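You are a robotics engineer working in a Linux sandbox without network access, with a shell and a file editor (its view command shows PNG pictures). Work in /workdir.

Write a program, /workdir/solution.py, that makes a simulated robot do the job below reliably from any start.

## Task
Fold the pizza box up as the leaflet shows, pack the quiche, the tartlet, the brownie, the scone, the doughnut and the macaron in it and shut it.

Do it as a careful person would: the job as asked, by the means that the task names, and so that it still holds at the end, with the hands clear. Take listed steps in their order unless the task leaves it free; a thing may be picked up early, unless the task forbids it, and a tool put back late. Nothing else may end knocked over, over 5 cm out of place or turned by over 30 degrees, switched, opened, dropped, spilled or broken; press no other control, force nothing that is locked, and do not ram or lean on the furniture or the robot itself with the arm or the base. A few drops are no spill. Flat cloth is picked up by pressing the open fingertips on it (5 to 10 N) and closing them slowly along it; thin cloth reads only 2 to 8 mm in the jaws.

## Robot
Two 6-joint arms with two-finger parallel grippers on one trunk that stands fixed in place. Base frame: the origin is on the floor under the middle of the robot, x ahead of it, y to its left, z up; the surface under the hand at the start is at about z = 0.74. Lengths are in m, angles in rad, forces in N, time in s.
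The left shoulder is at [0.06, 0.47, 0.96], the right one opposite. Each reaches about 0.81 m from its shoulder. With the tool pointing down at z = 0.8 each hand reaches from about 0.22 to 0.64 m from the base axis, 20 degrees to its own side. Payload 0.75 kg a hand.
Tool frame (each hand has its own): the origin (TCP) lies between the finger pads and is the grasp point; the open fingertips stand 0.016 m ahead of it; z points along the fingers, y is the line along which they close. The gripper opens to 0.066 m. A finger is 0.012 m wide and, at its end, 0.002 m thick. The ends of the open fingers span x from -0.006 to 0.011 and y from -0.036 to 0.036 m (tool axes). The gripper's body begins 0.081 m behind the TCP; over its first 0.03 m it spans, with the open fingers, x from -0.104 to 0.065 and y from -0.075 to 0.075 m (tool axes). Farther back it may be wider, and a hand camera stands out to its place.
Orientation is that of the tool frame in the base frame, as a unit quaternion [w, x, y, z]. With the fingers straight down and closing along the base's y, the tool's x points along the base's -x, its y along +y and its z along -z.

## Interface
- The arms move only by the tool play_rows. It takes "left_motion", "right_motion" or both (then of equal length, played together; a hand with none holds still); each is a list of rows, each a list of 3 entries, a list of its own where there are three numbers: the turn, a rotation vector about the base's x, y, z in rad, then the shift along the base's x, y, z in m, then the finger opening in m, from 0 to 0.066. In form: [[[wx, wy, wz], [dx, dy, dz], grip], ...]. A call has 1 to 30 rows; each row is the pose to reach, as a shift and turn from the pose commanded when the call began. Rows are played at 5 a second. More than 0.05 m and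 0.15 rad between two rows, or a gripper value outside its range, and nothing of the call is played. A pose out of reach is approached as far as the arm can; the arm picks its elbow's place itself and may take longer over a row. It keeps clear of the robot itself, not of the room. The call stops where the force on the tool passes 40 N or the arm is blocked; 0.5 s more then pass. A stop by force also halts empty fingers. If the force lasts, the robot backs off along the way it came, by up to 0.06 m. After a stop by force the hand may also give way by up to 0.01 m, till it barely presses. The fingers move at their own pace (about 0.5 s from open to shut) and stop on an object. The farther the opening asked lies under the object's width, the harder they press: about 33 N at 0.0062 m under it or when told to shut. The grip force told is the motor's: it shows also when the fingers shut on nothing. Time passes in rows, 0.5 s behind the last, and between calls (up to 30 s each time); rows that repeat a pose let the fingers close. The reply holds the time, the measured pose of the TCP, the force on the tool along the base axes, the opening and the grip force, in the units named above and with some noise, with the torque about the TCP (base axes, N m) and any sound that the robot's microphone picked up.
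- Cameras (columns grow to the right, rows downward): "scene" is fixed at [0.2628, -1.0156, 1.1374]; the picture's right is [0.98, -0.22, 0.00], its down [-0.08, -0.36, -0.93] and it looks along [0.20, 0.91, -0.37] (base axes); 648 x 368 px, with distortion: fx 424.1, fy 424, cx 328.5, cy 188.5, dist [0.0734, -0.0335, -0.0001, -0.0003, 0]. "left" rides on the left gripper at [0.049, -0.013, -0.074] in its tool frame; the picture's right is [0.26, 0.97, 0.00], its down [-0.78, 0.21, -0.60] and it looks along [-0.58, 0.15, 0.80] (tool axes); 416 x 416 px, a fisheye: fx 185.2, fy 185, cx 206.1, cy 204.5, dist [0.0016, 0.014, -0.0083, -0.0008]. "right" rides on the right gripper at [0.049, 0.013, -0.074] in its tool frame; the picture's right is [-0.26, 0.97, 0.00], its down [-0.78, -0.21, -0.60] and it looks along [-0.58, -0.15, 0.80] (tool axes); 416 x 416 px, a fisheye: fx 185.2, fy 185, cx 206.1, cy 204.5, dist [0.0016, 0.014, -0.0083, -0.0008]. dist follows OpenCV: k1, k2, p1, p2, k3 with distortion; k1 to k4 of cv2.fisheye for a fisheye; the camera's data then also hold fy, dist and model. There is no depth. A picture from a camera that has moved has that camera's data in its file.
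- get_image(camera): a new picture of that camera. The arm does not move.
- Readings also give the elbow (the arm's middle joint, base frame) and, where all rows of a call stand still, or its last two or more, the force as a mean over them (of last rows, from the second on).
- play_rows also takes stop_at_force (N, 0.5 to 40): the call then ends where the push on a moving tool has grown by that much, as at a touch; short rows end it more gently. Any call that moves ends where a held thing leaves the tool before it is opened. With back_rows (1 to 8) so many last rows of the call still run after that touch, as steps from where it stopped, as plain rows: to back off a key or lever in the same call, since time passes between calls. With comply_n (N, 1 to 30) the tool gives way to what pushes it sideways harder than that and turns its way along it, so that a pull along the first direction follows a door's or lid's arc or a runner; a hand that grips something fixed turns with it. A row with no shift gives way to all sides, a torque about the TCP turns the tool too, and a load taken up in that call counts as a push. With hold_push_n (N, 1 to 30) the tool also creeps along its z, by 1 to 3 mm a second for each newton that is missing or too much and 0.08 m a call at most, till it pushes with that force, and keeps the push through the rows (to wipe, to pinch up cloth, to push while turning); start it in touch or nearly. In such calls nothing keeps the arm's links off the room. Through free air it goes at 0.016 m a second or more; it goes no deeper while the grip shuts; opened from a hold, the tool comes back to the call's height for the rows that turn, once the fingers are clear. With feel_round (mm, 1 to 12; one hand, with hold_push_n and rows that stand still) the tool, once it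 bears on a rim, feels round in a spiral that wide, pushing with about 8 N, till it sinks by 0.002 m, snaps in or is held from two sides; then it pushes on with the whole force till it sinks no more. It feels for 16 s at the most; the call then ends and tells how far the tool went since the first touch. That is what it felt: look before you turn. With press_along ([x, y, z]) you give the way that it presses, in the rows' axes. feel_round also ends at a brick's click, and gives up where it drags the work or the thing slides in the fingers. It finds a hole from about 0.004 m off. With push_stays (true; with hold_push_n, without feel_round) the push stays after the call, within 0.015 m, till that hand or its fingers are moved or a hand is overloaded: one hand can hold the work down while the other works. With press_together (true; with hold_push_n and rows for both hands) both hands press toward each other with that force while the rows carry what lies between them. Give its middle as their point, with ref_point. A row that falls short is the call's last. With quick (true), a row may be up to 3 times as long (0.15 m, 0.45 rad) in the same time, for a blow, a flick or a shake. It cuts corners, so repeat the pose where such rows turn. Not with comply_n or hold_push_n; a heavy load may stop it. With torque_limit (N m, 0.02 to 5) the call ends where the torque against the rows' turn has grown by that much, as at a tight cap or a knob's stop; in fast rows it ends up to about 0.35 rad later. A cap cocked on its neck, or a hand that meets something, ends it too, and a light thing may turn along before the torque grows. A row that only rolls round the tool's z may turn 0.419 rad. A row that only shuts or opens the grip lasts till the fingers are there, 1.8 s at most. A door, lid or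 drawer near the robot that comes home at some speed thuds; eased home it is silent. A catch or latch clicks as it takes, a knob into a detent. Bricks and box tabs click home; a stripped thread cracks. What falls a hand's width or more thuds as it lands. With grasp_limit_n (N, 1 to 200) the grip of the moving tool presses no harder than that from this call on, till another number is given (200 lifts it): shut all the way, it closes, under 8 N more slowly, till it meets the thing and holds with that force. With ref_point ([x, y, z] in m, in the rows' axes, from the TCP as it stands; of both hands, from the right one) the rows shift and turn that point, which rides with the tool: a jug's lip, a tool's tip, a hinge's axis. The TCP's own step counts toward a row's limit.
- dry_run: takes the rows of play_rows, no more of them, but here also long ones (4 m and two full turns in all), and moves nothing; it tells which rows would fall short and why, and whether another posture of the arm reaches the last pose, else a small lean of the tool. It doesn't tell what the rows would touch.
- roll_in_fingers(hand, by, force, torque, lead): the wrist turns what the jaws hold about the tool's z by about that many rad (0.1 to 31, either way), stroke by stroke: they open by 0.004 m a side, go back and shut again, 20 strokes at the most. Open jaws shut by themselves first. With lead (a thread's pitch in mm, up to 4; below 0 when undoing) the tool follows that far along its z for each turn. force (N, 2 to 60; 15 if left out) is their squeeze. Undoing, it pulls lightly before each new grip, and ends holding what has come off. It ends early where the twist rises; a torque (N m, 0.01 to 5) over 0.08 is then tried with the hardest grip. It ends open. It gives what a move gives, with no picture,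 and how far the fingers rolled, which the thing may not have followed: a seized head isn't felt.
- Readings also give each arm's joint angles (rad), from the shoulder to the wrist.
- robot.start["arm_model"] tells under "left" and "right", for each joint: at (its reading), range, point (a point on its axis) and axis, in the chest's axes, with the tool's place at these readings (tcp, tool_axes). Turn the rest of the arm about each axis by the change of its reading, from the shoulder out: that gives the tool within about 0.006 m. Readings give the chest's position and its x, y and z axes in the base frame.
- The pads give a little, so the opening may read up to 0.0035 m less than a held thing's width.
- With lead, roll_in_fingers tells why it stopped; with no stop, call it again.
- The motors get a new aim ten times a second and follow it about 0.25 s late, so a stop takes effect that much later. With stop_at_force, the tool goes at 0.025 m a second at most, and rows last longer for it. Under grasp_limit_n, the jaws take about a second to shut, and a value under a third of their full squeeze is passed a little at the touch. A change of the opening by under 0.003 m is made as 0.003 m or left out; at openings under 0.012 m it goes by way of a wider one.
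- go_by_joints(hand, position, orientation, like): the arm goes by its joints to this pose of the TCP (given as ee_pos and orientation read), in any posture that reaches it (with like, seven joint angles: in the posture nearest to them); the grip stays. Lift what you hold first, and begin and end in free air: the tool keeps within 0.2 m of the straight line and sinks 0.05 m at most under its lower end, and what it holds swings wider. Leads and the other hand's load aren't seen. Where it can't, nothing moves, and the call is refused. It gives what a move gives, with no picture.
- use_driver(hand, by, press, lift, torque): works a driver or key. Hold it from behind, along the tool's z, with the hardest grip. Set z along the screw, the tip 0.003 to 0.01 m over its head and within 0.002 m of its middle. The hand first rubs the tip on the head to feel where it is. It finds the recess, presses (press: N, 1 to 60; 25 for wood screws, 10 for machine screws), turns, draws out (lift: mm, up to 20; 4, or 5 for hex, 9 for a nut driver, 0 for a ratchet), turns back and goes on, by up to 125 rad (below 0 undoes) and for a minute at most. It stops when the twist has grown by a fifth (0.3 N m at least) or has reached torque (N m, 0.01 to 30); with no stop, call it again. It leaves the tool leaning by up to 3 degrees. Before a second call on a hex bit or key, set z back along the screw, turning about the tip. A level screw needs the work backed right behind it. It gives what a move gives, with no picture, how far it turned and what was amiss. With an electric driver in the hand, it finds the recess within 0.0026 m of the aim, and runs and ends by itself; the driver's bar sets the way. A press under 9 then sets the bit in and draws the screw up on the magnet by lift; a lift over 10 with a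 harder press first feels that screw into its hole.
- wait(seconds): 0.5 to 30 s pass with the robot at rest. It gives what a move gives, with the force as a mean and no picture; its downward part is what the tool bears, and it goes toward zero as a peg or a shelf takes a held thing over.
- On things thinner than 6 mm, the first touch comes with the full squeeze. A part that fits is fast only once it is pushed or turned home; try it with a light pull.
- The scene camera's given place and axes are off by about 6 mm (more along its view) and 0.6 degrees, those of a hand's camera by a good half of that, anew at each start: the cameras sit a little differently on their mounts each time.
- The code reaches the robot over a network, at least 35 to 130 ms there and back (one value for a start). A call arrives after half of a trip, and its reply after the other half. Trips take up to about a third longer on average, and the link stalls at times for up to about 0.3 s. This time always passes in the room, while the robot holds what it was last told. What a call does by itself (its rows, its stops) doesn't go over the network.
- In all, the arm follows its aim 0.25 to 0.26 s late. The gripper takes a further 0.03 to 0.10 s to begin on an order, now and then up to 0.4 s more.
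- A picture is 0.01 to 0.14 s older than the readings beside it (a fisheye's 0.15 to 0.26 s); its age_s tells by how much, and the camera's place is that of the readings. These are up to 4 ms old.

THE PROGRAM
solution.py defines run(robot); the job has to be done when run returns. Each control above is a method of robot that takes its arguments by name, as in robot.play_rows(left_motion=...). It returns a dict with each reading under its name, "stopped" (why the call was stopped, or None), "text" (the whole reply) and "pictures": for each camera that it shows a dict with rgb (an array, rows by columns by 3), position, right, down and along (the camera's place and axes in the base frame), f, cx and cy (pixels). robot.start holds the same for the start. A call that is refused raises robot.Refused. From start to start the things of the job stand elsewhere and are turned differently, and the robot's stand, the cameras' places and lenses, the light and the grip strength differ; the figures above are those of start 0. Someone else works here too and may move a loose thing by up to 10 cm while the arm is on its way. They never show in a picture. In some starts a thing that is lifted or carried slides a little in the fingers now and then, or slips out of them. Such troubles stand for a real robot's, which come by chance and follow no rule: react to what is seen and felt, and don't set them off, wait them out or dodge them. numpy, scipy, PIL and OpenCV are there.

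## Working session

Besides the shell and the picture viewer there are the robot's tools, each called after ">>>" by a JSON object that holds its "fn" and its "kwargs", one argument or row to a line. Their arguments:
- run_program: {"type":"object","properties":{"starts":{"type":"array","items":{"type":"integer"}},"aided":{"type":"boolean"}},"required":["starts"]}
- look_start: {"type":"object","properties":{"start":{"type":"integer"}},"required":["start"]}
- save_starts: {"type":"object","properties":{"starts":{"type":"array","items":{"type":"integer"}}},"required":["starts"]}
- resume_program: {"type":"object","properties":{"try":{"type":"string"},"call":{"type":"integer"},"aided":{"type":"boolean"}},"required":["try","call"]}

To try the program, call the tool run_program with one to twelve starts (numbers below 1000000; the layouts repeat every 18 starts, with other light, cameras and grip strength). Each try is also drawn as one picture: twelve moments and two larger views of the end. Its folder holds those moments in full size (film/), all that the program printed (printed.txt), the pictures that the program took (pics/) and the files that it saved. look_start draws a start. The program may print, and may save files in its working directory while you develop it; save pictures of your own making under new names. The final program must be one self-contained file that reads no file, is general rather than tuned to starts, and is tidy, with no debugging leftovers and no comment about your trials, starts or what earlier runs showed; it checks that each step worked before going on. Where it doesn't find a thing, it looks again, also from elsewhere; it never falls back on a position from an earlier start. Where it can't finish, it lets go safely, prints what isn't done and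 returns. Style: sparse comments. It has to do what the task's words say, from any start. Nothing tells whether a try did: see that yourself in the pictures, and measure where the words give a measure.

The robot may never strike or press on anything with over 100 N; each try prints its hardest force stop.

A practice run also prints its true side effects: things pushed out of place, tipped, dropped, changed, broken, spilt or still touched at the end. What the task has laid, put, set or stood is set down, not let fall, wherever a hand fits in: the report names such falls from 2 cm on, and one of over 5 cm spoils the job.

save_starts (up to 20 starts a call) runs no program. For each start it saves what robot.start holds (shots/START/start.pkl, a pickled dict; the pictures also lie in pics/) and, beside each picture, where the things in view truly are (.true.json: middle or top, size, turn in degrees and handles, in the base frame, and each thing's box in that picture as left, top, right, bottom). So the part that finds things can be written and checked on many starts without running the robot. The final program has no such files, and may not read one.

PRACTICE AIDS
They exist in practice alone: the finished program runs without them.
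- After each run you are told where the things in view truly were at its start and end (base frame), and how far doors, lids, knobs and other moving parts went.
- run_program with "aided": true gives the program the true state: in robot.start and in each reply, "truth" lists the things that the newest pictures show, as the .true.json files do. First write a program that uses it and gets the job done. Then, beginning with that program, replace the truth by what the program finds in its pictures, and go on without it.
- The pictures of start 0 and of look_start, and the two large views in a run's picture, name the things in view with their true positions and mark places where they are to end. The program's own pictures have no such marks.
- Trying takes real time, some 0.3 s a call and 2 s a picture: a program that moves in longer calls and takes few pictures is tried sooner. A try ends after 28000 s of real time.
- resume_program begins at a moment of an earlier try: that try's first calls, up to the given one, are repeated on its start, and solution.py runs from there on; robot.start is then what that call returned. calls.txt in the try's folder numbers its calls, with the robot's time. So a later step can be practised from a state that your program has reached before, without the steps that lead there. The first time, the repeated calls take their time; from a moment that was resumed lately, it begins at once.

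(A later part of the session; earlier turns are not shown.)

```bash
cd /workdir; ls; wc -l src/*.py; cat mk.py; cat src/base.py src/model.py
```

```text
__pycache__
an1.py
an10.py
an11.py
an12.py
an2.py
an3.py
an4.py
an5.py
an6.py
an7.py
an8.py
an9.py
core.py
dv.py
fit0.pkl
fit0.py
fit1.pkl
fit1.py
geo.py
kin.py
lay.py
lib.py
map1.py
mk.py
pics
runs
shots
solution.py
src
start0
t1.py
t2.py
t3.py
t4.py
t5.py
t6.py
t7.py
t8.py
t9.py
v
   267 src/arm.py
   129 src/arm_v1.py
   198 src/arm_v2.py
   165 src/base.py
    80 src/dev.py
    54 src/devlog.py
    11 src/e10.py
    22 src/e11.py
     7 src/e12.py
    23 src/e13.py
    20 src/e14.py
    18 src/e15.py
    24 src/e16.py
     6 src/e17.py
    13 src/e18.py
     9 src/e19.py
     6 src/e20.py
     9 src/e21.py
    26 src/e22.py
    16 src/e23.py
    13 src/e24.py
    13 src/e25.py
    16 src/e26.py
     6 src/e27.py
    16 src/e28.py
    20 src/e29.py
     7 src/e30.py
    47 src/exp1.py
    45 src/exp2.py
    26 src/exp3.py
    26 src/exp4.py
    33 src/exp5.py
    29 src/exp6.py
    70 src/exp7.py
    73 src/exp8.py
    25 src/exp9.py
   121 src/f1.py
    75 src/f2.py
     7 src/f3.py
    92 src/f4.py
   113 src/f5.py
   131 src/f6.py
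   105 src/model.py
   303 src/track.py
   273 src/track_v1.py
  2788 total
#!/usr/bin/env python3
import sys,glob,pickle,base64,py_compile
args=sys.argv[1:]; res=None
if '-r' in args:
    i=args.index('-r'); run,call=args[i+1],int(args[i+2]); del args[i:i+3]
    d=glob.glob(f'/workdir/runs/{run}*')[0]
    first,st=pickle.load(open(d+'/states.pkl','rb'))
    res=base64.b64encode(pickle.dumps((call,st[call]))).decode(); print(d)
src=''.join(open(f'/workdir/src/{n}.py').read() for n in ['base','model','track','arm','devlog','dev']+args)
open('/workdir/solution.py','w').write(src+f'\n\nRESUME = {res!r}\n')
py_compile.compile('/workdir/solution.py',doraise=True)
import re
import numpy as np
import cv2
from scipy.spatial.transform import Rotation as Rot

HANDS = ('left', 'right')
SIGN = {'left': -1.0, 'right': 1.0}
SHOULDER = {'left': np.array([0.06, 0.47, 0.96]), 'right': np.array([0.06, -0.47, 0.96])}
UPPER, BEND, FORE, HAND = 0.3059, np.arctan2(0.06, 0.3), 0.3, 0.1997
Q_LOW = np.array([-3.05, -1.81, 0.04, -3.05, -1.83, -3.05])
Q_HIGH = np.array([3.05, 1.22, 3.10, 3.05, 2.19, 3.05])
EX, EY, EZ = np.eye(3)


def vec(*a):
    return np.array(a, float)


def unit(v):
    v = np.asarray(v, float)
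    return v / np.linalg.norm(v)


def rotv(w):
    return Rot.from_rotvec(w).as_matrix()


def logr(R):
    return Rot.from_matrix(R).as_rotvec()


def rx(a):
    c, s = np.cos(a), np.sin(a)
    return np.array([[1, 0, 0], [0, c, -s], [0, s, c]])


def ry(a):
    c, s = np.cos(a), np.sin(a)
    return np.array([[c, 0, s], [0, 1, 0], [-s, 0, c]])


def rz(a):
    c, s = np.cos(a), np.sin(a)
    return np.array([[c, -s, 0], [s, c, 0], [0, 0, 1]])


def frame(R=np.eye(3), p=(0, 0, 0)):
    T = np.eye(4)
    T[:3, :3], T[:3, 3] = R, p
    return T


def inv(T):
    return frame(T[:3, :3].T, -T[:3, :3].T @ T[:3, 3])


def apply(T, P):
    return np.asarray(P, float) @ T[:3, :3].T + T[:3, 3]


def wrap(a):
    return (a + np.pi) % (2 * np.pi) - np.pi


def blend(A, B, t):
    return frame(rotv(t * logr(B[:3, :3] @ A[:3, :3].T)) @ A[:3, :3], A[:3, 3] + t * (B[:3, 3] - A[:3, 3]))


def chain(hand, q):
    """Tool pose, and a point on and the direction of each joint's axis."""
    s = SIGN[hand]
    R0 = rz(s * q[0])
    p0 = SHOULDER[hand]
    p2 = p0 + R0 @ ry(q[1] + BEND) @ EZ * UPPER
    R2 = R0 @ ry(q[1] + q[2] - np.pi / 2)
    p4 = p2 + R2[:, 0] * FORE
    R3 = R2 @ rx(s * q[3])
    R4 = R3 @ ry(q[4])
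    T = frame(R4 @ rx(s * q[5]) @ ry(np.pi / 2), p4 + R4[:, 0] * HAND)
    axes = np.array([s * EZ, R0[:, 1], R0[:, 1], s * R2[:, 0], R3[:, 1], s * R4[:, 0]])
    return T, np.array([p0, p0, p2, p4, p4, p4]), axes


def fk(hand, q):
    return chain(hand, q)[0]


def jacobian(hand, q, point=None):
    T, P, A = chain(hand, q)
    return np.vstack([np.cross(A, (T[:3, 3] if point is None else point) - P).T, A.T])


def stretch(hand, T):
    return np.linalg.norm(T[:3, 3] - HAND * T[:3, 2] - SHOULDER[hand])


def ik(hand, T, near=None):
    s = SIGN[hand]
    w = T[:3, 3] - HAND * T[:3, 2] - SHOULDER[hand]
    d = min(np.linalg.norm(w), UPPER + FORE - 1e-4)
    yaw = np.arctan2(w[1], w[0])
    lean = np.arctan2(np.hypot(w[0], w[1]), w[2])
    q1 = lean - np.arccos((UPPER**2 + d * d - FORE**2) / (2 * UPPER * d)) - BEND
    q2 = np.pi - np.arccos((UPPER**2 + FORE**2 - d * d) / (2 * UPPER * FORE)) + BEND
    M = (rz(yaw) @ ry(q1 + q2 - np.pi / 2)).T @ T[:3, :3] @ ry(-np.pi / 2)
    a, b, c = np.arctan2(M[1, 0], -M[2, 0]), np.arccos(np.clip(M[0, 0], -1, 1)), np.arctan2(M[0, 1], M[0, 2])
    if near is not None and abs(s * a - near[3]) > abs(s * wrap(a + np.pi) - near[3]):
        a, b, c = wrap(a + np.pi), -b, wrap(c + np.pi)
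    q = np.array([s * yaw, q1, q2, s * a, b, s * c])
    if near is not None:
        q[5] = near[5] + wrap(q[5] - near[5])
    return q


def rays(cam, uv):
    """Unit rays of pixels, in the camera's axes."""
    x = (np.asarray(uv, float).reshape(-1, 2) - [cam['cx'], cam['cy']]) / [cam['f'], cam['fy']]
    k = cam['dist']
    if cam['model'] == 'fisheye':
        td = np.linalg.norm(x, axis=1)
        t = td.copy()
        for _ in range(8):
            t = td / (1 + k[0] * t**2 + k[1] * t**4 + k[2] * t**6 + k[3] * t**8)
        return np.c_[x * (np.sin(t) / np.maximum(td, 1e-9))[:, None], np.cos(t)]
    p = cv2.undistortPoints(x[:, None], np.eye(3), np.array(k, float))[:, 0]
    d = np.c_[p, np.ones(len(p))]
    return d / np.linalg.norm(d, axis=1)[:, None]


def pixels(cam, q):
    """Pixels of points given in the camera's axes."""
    k = cam['dist']
    if cam['model'] == 'fisheye':
        r = np.hypot(q[:, 0], q[:, 1])
        t = np.minimum(np.arctan2(r, q[:, 2]), 1.45)
        td = t * (1 + k[0] * t**2 + k[1] * t**4 + k[2] * t**6 + k[3] * t**8)
        x = q[:, :2] * (td / np.maximum(r, 1e-12))[:, None]
    else:
        x = q[:, :2] / np.maximum(q[:, 2:], 1e-3)
        r2 = np.minimum((x**2).sum(1), 1.5)
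        a, b = x[:, 0], x[:, 1]
        s = 1 + k[0] * r2 + k[1] * r2**2 + k[4] * r2**3
        x = np.c_[a * s + 2 * k[2] * a * b + k[3] * (r2 + 2 * a * a), b * s + k[2] * (r2 + 2 * b * b) + 2 * k[3] * a * b]
    return x * [cam['f'], cam['fy']] + [cam['cx'], cam['cy']]


def camera_frame(cam):
    M = np.array([cam['right'], cam['down'], cam['along']], float).T
    return frame(Rot.from_matrix(M).as_matrix(), cam['position'])


def tool_frame(reply, hand):
    w, x, y, z = reply[hand + '_orientation']
    return frame(Rot.from_quat([x, y, z, w]).as_matrix(), reply[hand + '_ee_pos'])


def joints(reply, hand):
    return np.delete(np.array(reply[hand + '_joint angles'], float), 2)


def aim(along, camera_side):
    """Tool axes from the way the fingers point and the side that the camera is on."""
    z = unit(along)
    x = unit(camera_side - z * np.dot(camera_side, z))
    return np.array([x, np.cross(z, x), z]).T


# The box's own frame: x toward its left side, y toward its front, z up from the middle of the card.
TABLE, CARD = 0.74, 0.003


def make_panels():
    def mirrored(points):
        return points + [(-x, y) for x, y in points[::-1]]

    panels = {'base': (None, (0, 0), (1, 0), mirrored([(.0965, -.1015), (.0965, .1015)]))}
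    for name, parent, at, way, half in [
            ('front', 'base', .1015, 1, [(.098, .1015), (.098, .1515)]),
            ('top', 'front', .1515, 1, [(.094, .1515), (.094, .1585)]),
            ('inner', 'top', .1585, 1, [(.0935, .1585), (.091, .2058)]),
            ('back', 'base', -.1015, -1, [(.097, -.1515), (.097, -.1015)]),
            ('lid', 'back', -.1515, -1, [(.092, -.345), (.092, -.1515)]),
            ('flap', 'lid', -.345, -1, [(.075, -.3866), (.0874, -.345)])]:
        panels[name] = (parent, (0, at), (0, way), mirrored(half))
    for s, tag in ((1, '+'), (-1, '-')):
        for name, parent, at, way, shape in [
                ('side', 'base', (.0965, 0), (1, 0), [(.0965, -.098), (.1461, -.098), (.1461, .098), (.0965, .098)]),
                ('front ear', 'side' + tag, (.12, .098), (0, 1),
                 [(.0998, .098), (.1461, .098), (.1461, .1325), (.1349, .1575), (.0998, .1575)]),
                ('back ear', 'side' + tag, (.12, -.098), (0, -1),
                 [(.0995, -.1551), (.1344, -.1551), (.1443, -.1351), (.1443, -.098), (.0995, -.098)]),
                ('wing', 'lid', (.092, -.25), (1, 0),
                 [(.092, -.3384), (.1338, -.3217), (.1338, -.2024), (.1162, -.172), (.1, -.1587), (.092, -.155)])]:
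            panels[name + tag] = (parent, (s * at[0], at[1]), (s * way[0], way[1]), [(s * x, y) for x, y in shape[::s]])
    return panels


PANELS = make_panels()
NAMES = list(PANELS)
HINGES = NAMES[1:]
CUT, HOLE, FOLD = range(3)


def lineage(name):
    return [] if name == 'base' else lineage(PANELS[name][0]) + [name]


def make_marks():
    """Points along every edge and crease: panel, kind, hinge, place, outward direction."""
    marks = []

    def add(name, kind, hinge, a, b):
        a, b = vec(*a, 0), vec(*b, 0)
        n = max(1, int(np.linalg.norm(b - a) / 0.005))
        for t in (np.arange(n) + 0.5) / n:
            marks.append((NAMES.index(name), kind, hinge, a + t * (b - a), np.cross(unit(b - a), EZ)))

    for name, (_, _, _, shape) in PANELS.items():
        near = [n for n in HINGES if n == name or PANELS[n][0] == name]
        for a, b in zip(shape, shape[1:] + shape[:1]):
            on = [n for n in near if all(abs(np.dot(np.subtract(p, PANELS[n][1]), PANELS[n][2])) < 1e-4 for p in (a, b))]
            if on:
                add(name, FOLD, NAMES.index(on[0]), a, b)
            elif name == 'inner' and a[1] == b[1]:
                for x0, x1, y in ((.091, .073, .2058), (.068, .038, .2087), (.033, -.033, .2058),
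                                  (-.038, -.068, .2087), (-.073, -.091, .2058)):
                    add(name, CUT, 0, (x0, y), (x1, y))
            else:
                add(name, CUT, 0, a, b)
    for x0, x1 in ((.035, .0715), (-.0715, -.035)):
        slot = [(x0, .092), (x0, .0973), (x1, .0973), (x1, .092)]
        for a, b in zip(slot, slot[1:] + slot[:1]):
            add('base', HOLE, 0, a, b)
    return [np.array(column) for column in zip(*marks)]


MARK_PANEL, MARK_KIND, MARK_HINGE, MARK_AT, MARK_OUT = make_marks()
MOVED_BY = np.array([[h in lineage(n) for h in HINGES] for n in NAMES])


def panel_frames(box, angles):
    """For each panel, the transform from its place in the flat blank to its place in the room."""
    frames = {'base': box}
    for name in HINGES:
        parent, at, way, _ = PANELS[name]
        R = rotv(np.cross(vec(*way, 0), EZ) * angles[name])
        frames[name] = frames[parent] @ frame(R, vec(*at, 0) - R @ vec(*at, 0))
    return frames


def first_hit(frames, eye, directions, skip=None):
    """Distance along each ray to the nearest panel."""
    best = np.full(len(directions), np.inf)
    for k, name in enumerate(NAMES):
        R = frames[name][:3, :3]
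        o, d = (eye - frames[name][:3, 3]) @ R, directions @ R
        t = -o[2] / np.where(np.abs(d[:, 2]) < 1e-9, 1e-9, d[:, 2])
        inside = (t > 0) & (beyond(o[:2] + d[:, :2] * t[:, None], PANELS[name][3]) < 0)
        if skip is not None:
            inside &= skip != k
        best[inside] = np.minimum(best, t)[inside]
    return best


def beyond(points, shape):
    """How far points lie outside a convex outline."""
    shape = np.array(shape)
    out = (np.roll(shape, -1, 0) - shape) @ [[0, -1], [1, 0]]
    out = out / np.linalg.norm(out, axis=1)[:, None]
    return (points[:, :2] @ out.T - (shape * out).sum(1)).max(1)
```

```bash
cd /workdir; cat src/track.py
```

```text
MOUNT = {h: frame(Rot.from_matrix([[-s * .2556, -.7758, -.5768], [.9667, -s * .205, -s * .1528],
                                   [0, -.5967, .8024]]).as_matrix(), (.0488, s * .0128, -.0732))
         for h, s in SIGN.items()}
OPEN, TIP = 0.066, vec(0.0034, 0, 0.016)
PLAY = vec(5, 2, 4, 5, 5, 7) * 1e-3
LOCAL = vec(4, 3, 5, 8, 8, 8) * 1e-3
UNMARKED = [NAMES.index(n) for n in ('front', 'top', 'inner')]


def sample(image, uv, order=1):
    uv = uv.astype(np.float32)
    flat = uv.reshape(len(uv), -1, 2)
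    return cv2.remap(image, flat[..., 0], flat[..., 1], order).reshape(uv.shape[:-1] + image.shape[2:])


def peak(values, steps):
    j = values[:, 1:-1].argmax(1) + 1
    i = np.arange(len(j))
    a, b, c = values[i, j - 1], values[i, j], values[i, j + 1]
    shift = np.clip(0.5 * (a - c) / np.minimum(a - 2 * b + c, -1e-6), -1, 1)
    return steps[j] + shift * (steps[1] - steps[0]), np.where((b >= a) & (b >= c), b, 0)


class View:
    """A picture, with the arm's readings that go with it."""

    def __init__(self, cam, hand, q=None, way=None, read=None):
        self.cam, self.hand, self.q, self.way, self.read = cam, hand, q, way, read
        rgb = cam['rgb'].astype(np.float32)
        self.rgb = rgb
        bright = rgb.mean(2)
        grey = (bright > 0.5 * np.percentile(bright, 90)) & (rgb.max(2) < 250)
        grey &= np.abs(np.log((rgb[..., 0] + 1) / (rgb[..., 2] + 1))) < 0.27
        grey &= np.abs(np.log((2 * rgb[..., 1] + 1) / (rgb[..., 0] + rgb[..., 2] + 1))) < 0.08
        white = np.median(rgb[grey] / bright[grey, None], 0) if grey.sum() > 300 else np.ones(3)
        self.rgb = rgb = cv2.GaussianBlur(rgb / white.astype(np.float32), (0, 0), 0.7)
        self.brown = rgb[..., 0] - rgb[..., 2]
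        self.bright = rgb.mean(2)
        self.chroma = self.brown / (rgb[..., 0] + rgb[..., 2] + 12)
        self.robot = np.zeros(self.bright.shape, np.uint8)

    def mask(self, C, spheres, mount=None, width=None):
        """Mark the pixels that the robot itself takes up."""
        h, w = self.robot.shape
        y, x = np.indices((h, w))
        sight = rays(self.cam, np.c_[x[2::4, 2::4].ravel(), y[2::4, 2::4].ravel()]) @ C[:3, :3].T
        to = spheres[:, :3] - C[:3, 3]
        hit = (sight @ to.T > np.sqrt(((to**2).sum(1) - (spheres[:, 3] + 0.008)**2).clip(1e-6))).any(1)
        self.robot = cv2.resize(hit.reshape(x[2::4, 2::4].shape).astype(np.uint8), (w, h), interpolation=cv2.INTER_NEAREST)
        if mount is not None:
            for s in (-1, 1):
                points = [(x0 + dx * t, s * (width / 2 + dy), .016 - t) for t in np.linspace(0, .06, 7)
                          for x0, dx in ((.0083, .2), (-.0015, -.35)) for dy in (-.09 * t * (dx < 0), .002 + .45 * t)]
                cv2.fillConvexPoly(self.robot, cv2.convexHull(self.project(mount, np.array(points)).round().astype(np.int32)), 1)
            self.robot[(y > 0.62 * h) & (self.bright < 105) & (self.chroma < 0.075)] = 1
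            self.robot = cv2.dilate(self.robot, np.ones((9, 9)))
            self.robot[np.hypot(x - self.cam['cx'], y - self.cam['cy']) > 195] = 1
        self.robot[[0, -1]] = self.robot[:, [0, -1]] = 1
        return self

    def clear(self, uv):
        h, w = self.robot.shape
        inside = (uv > 0).all(-1) & (uv[..., 0] < w - 1) & (uv[..., 1] < h - 1)
        return inside & (sample(self.robot, uv, 0) == 0)

    def project(self, C, points):
        return pixels(self.cam, (points - C[:3, 3]) @ C[:3, :3])

    def normals(self, C, points, along, out):
        """Pixels, the edges' outward normals in the picture, and pixels per metre of a shift."""
        uv = self.project(C, points)
        J = np.stack([(self.project(C, points + e * 1e-4) - uv) / 1e-4 for e in np.eye(3)], 2)
        t = np.einsum('nij,nj->ni', J, along)
        n = np.c_[-t[:, 1], t[:, 0]] / (np.linalg.norm(t, axis=1)[:, None] + 1e-9)
        grad = np.einsum('ni,nij->nj', n, J)
        flip = np.where((grad * out).sum(1) < 0, -1, 1)[:, None]
        return uv, n * flip, grad * flip, t

    def profile(self, image, uv, n, t, steps):
        spread = t[:, None, None] * vec(-0.0016, 0, 0.0016)[:, None]
        return sample(image, uv[:, None, None] + steps[:, None, None] * n[:, None, None] + spread).mean(2)


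class World:
    """Kalman filter over the box's pose, its creases, and the errors of both arms and their cameras."""

    def __init__(self):
        sizes = [('box', vec(.1, .1, .5)), ('angles', np.full(len(HINGES), 1e-3)), ('scene', vec(.008, .008, .008, .005, .005, .008))]
        for h in HANDS:
            sizes += [(h + 'offset', vec(.03, .012, .02, .05, .05, .05)), (h + 'local', LOCAL), (h + 'play', PLAY / 2),
                      (h + 'mount', vec(.004, .004, .004, .003, .003, .003))]
        ends = np.cumsum([len(s) for _, s in sizes])
        self.at = {name: np.arange(e - len(s), e) for (name, s), e in zip(sizes, ends)}
        self.x = np.zeros(ends[-1])
        self.P = np.diag(np.concatenate([s for _, s in sizes])**2)
        self.anchor = {h: np.zeros(6) for h in HANDS}
        for h in HANDS:
            self.x[self.at[h + 'play']] = PLAY

    def get(self, name):
        return self.x[self.at[name]]

    @property
    def box(self):
        x, y, yaw = self.get('box')
        return frame(rz(yaw), (x, y, TABLE + CARD / 2))

    @property
    def angles(self):
        return dict(zip(HINGES, self.get('angles')))

    def frames(self, **changed):
        return panel_frames(self.box, {**self.angles, **changed})

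    def forget(self, index, value, spread):
        self.x[index] = value
        self.P[index, :] = self.P[:, index] = 0
        self.P[index, index] = np.square(spread)

    def set_angle(self, name, value, spread=0.15):
        self.forget(self.at['angles'][HINGES.index(name)], value, spread)

    def loosen(self, shift=0.003, turn=0.015):
        i = self.at['box']
        self.P[i, i] += vec(shift, shift, turn)**2

    def memory(self, hand, q):
        return np.exp(-np.linalg.norm((q - self.anchor[hand]) * [1, 1, 1, .5, .5, .3]) / 0.7)

    def error(self, hand, q, way):
        """True joint angles less those read."""
        return self.get(hand + 'offset') + self.get(hand + 'local') * self.memory(hand, q) - self.get(hand + 'play') * way

    def tool(self, hand, q, way, read):
        return fk(hand, q + self.error(hand, q, way)) @ inv(fk(hand, q)) @ read

    def arrive(self, hand, q):
        a, i = self.memory(hand, q), self.at[hand + 'local']
        self.x[i] *= a
        self.P[i, :] *= a
        self.P[:, i] *= a
        self.P[i, i] += (1 - a * a) * LOCAL**2 + 0.0007**2
        self.anchor[hand] = q

    def mount(self, hand):
        m = self.get(hand + 'mount')
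        return MOUNT[hand] @ frame(rotv(m[:3]), m[3:])

    def camera(self, view):
        if view.hand == 'scene':
            m = self.get('scene')
            return camera_frame(view.cam) @ frame(rotv(m[:3]), m[3:])
        return self.tool(view.hand, view.q, view.way, view.read) @ self.mount(view.hand)

    def arm_rows(self, H, hand, q, way, points, grad):
        """How a measurement grad . point changes with the joint errors, for points that ride on the hand."""
        _, on, axes = chain(hand, q + self.error(hand, q, way))
        lever = np.stack([(np.cross(a, points - p) * grad).sum(1) for p, a in zip(on, axes)], 1)
        H[:, self.at[hand + 'offset']] = H[:, self.at[hand + 'local']] = lever
        H[:, self.at[hand + 'play']] = -lever * way

    def camera_rows(self, view, C, points, grad):
        H = np.zeros((len(points), len(self.x)))
        if view.hand != 'scene':
            self.arm_rows(H, view.hand, view.q, view.way, points, -grad)
        i = self.at['scene' if view.hand == 'scene' else view.hand + 'mount']
        H[:, i] = -np.c_[np.cross(points - C[:3, 3], grad) @ C[:3, :3], grad @ C[:3, :3]]
        return H

    def update(self, measure, rounds):
        """Iterated robust update; measure(k) gives residuals, their rows and their spread."""
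        x0, info = self.x.copy(), np.linalg.inv(self.P)
        for k in range(rounds):
            r, H, sigma, scale = measure(k)
            step = np.zeros(len(x0))
            for _ in range(4):
                w = 1 / sigma**2 / (1 + ((r - H @ step) / scale)**2)
                A = info + H.T @ (H * w[:, None])
                step = np.linalg.solve(A, H.T @ (w * r) - info @ (self.x - x0))
            self.x = self.x + step
        self.P = np.linalg.inv(A)

    def marks(self, view, frames, faint=False):
        """The outlines and creases that this picture should show."""
        C = self.camera(view)
        eye = C[:3, 3]
        panel, kind, hinge = np.tile([MARK_PANEL, MARK_KIND, MARK_HINGE], 2)
        T = np.array([frames[n] for n in NAMES])[panel]
        side = np.repeat([1, -1], len(MARK_AT))
        face, out = T[:, :3, 2] * side[:, None], np.einsum('nij,nj->ni', T[:, :3, :3], np.tile(MARK_OUT, (2, 1)))
        points = np.einsum('nij,nj->ni', T[:, :3, :3], np.tile(MARK_AT, (2, 1))) + T[:, :3, 3] + face * CARD / 2
        far = np.linalg.norm(points - eye, axis=1)
        sight = (points - eye) / far[:, None]
        shows, rim = -(sight * face).sum(1), -(sight * out).sum(1)
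        lying = (points[:, 2] < TABLE + 2 * CARD) & (np.abs(face[:, 2]) > 0.99)
        bend = np.array([0] + [np.arccos(min(1, frames[h][:3, 2] @ frames[PANELS[h][0]][:3, 2])) for h in HINGES])[hinge]
        crease = (kind == FOLD) & (bend < 0.1) & (panel == hinge) & (side > 0) & ~np.isin(hinge, UNMARKED)
        ok = np.where(lying | crease, shows > 0.12, (shows > 0) != (rim > 0)) & (sight @ C[:3, 2] > 0.3)
        ok &= (kind != FOLD) | crease | (bend > 0.5) & ((side < 0) | lying)
        panel, kind, face, out, points, far, sight, rim, lying, crease = [
            a[ok] for a in (panel, kind, face, out, points, far, sight, rim, lying, crease)]
        uv, n, grad, t = view.normals(C, points, np.cross(face, out), out + face * ~(lying | crease)[:, None])
        ok = view.clear(uv) & (first_hit(frames, eye, sight, panel) > far - 0.005) & (np.linalg.norm(t, axis=1) > 60)
        free = np.isinf(first_hit(frames, eye, rays(view.cam, uv + 2.5 * n) @ C[:3, :3].T, panel))
        ok &= (kind == HOLE) | crease | free | (kind == CUT) & (faint | lying & (rim > 0.4))
        return C, [a[ok] for a in (panel, points, uv, n, grad, t, crease, free)]

    def edges(self, view, frames, reach):
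        C, (panel, points, uv, n, grad, t, crease, _) = self.marks(view, frames)
        if len(uv) < 3:
            return np.zeros(0), np.zeros((0, len(self.x))), np.zeros(0, bool), panel, crease
        H = self.camera_rows(view, C, points, grad)
        H[:, self.at['box']] = np.c_[grad[:, :2], np.cross(points - self.box[:3, 3], grad)[:, 2]]
        for k, name in enumerate(HINGES):
            _, at, way, _ = PANELS[name]
            axis = frames[name][:3, :3] @ np.cross(vec(*way, 0), EZ)
            H[:, self.at['angles'][k]] = MOVED_BY[panel, k] * (np.cross(axis, points - apply(frames[name], vec(*at, 0))) * grad).sum(1)
        radius = np.clip(2 + 2.5 * np.sqrt(((H @ self.P) * H).sum(1)), 2.5, reach)
        steps = np.arange(-np.ceil(radius.max()) - 4.5, np.ceil(radius.max()) + 4.6, 0.5)
        brown = view.profile(view.brown, uv, n, t, steps)
        bright = view.profile(view.bright, uv, n, t, steps)
        drop = (brown[:, 7:-9] - brown[:, 9:-7]) / (0.5 * brown[:, 4:-12].clip(0) + 25)
        dip = (0.5 * (bright[:, :-16] + bright[:, 16:]) + np.minimum(bright[:, :-16], bright[:, 16:])) / 1.5
        dip = (dip * 0.75 - bright[:, 8:-8]) / (bright[:, 8:-8] + 20) * 4
        steps = steps[8:-8]
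        strength = np.where(crease[:, None], dip, drop) * (1 - 0.4 * (steps / radius[:, None])**2)
        r, best = peak(np.where(np.abs(steps) <= radius[:, None] + 0.5, strength, 0), steps)
        found = (best > 0.09) & view.clear(uv + r[:, None] * n) & ~(crease & (radius > 6))
        self.debug = (uv, n, r, found)
        return r, H, found, panel, crease

    def see(self, view, reach=20):
        """Refine everything from a picture; gives the share of the expected edges that were found in place."""
        if view.hand != 'scene':
            self.arrive(view.hand, view.q)
        reaches = [reach]
        while reaches[-1] > 3:
            reaches.append(max(3, reaches[-1] * 0.6))
        reaches.append(3)

        def measure(k):
            r, H, found, _, crease = self.edges(view, self.frames(), reaches[k])
            return r[found], H[found], np.where(crease[found], 1.8, 1.2), max(0.6, reaches[k] / 5)

        self.update(measure, len(reaches))
        return self.agreement(view)

    def agreement(self, view, names=NAMES, **changed):
        r, _, found, panel, crease = self.edges(view, self.frames(**changed), 3)
        mine = np.isin(panel, [NAMES.index(n) for n in names]) & ~crease
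        return (found & mine & (np.abs(r) < 1.5)).sum(), mine.sum()

    def likeness(self, view, frames, slack=1.5):
        """How well the picture bears out the edges that it would show with the panels so."""
        _, (_, _, uv, n, _, t, crease, free) = self.marks(view, frames, True)
        if len(uv) < 3:
            return 0.0
        steps = np.arange(-slack - 1, slack + 1.1, 0.5)
        brown, bright = [view.profile(image, uv, n, t, steps) for image in (view.brown, view.bright)]
        drop = ((brown[:, :-4] - brown[:, 4:]) / (0.5 * brown[:, :-4].clip(0) + 25)).max(1)
        step = np.abs(np.log((bright[:, :-4] + 15) / (bright[:, 4:] + 15))).max(1)
        score = np.where(free, np.clip(drop / 0.3, 0, 1) - 0.5, 0.7 * (np.clip(step / 0.2, 0, 1) - 0.5))
        return (score * np.minimum(1, np.linalg.norm(t, axis=1) * 0.005 / 3))[~crease].sum()

    def see_fingers(self, view, width):
        """Find where the camera sits on its hand from the outline of the fingertips."""
        points, along, out = [], [], []
        for s in (-1, 1):
            a, b = vec(.0083, s * width / 2, .016), vec(-.0015, s * width / 2, .016)
            points += [a + (b - a) * t for t in (.2, .35, .5, .65, .8)]
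            along, out = along + [EX] * 5, out + [EZ] * 5
            for t in np.linspace(.002, .026, 7):
                d, e = vec(.2046, s * .4148, -1), vec(-.35, s * .0945, -1)
                points += [a + d * t + vec(0, s * .0021, 0), b + e * t]
                along, out = along + [d, e], out + [EX, -EX]
        points, along, out = np.array(points), np.array(along), np.array(out)
        i = self.at[view.hand + 'mount']
        level = np.log(view.bright + 20)
        C = self.mount(view.hand)
        uv, n, grad, t = view.normals(C, points, along, out)
        grid = np.arange(-2.8, 2.81, 0.2)
        shifts = np.stack(np.meshgrid(grid, grid, grid[::2]), -1).reshape(-1, 3) * np.sqrt(np.diag(self.P)[i[3:]])
        at = uv + (-shifts @ (grad @ C[:3, :3]).T)[..., None] * n
        score = np.clip(sample(level, at + 1.5 * n) - sample(level, at - 1.5 * n), -0.1, 0.35).mean(1)
        if score.max() < 0.2:
            return False
        start = shifts[score.argmax()]

        def measure(k):
            C = self.mount(view.hand)
            uv, n, grad, t = view.normals(C, points, along, out)
            H = np.zeros((len(points), len(self.x)))
            H[:, i] = -np.c_[np.cross(points - C[:3, 3], grad) @ C[:3, :3], grad @ C[:3, :3]]
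            guess = H[:, i[3:]] @ start * (k == 0)
            steps = np.arange(-3.5, 3.6, 0.5)
            v = view.profile(view.bright, uv + guess[:, None] * n, n, t * 0.5, steps)
            r, best = peak(v[:, 2:] - v[:, :-2], steps[1:-1])
            return (r + guess)[best > 10], H[best > 10], 1.0, 3.0 if k == 0 else 0.7

        self.update(measure, 4)
        return True
```

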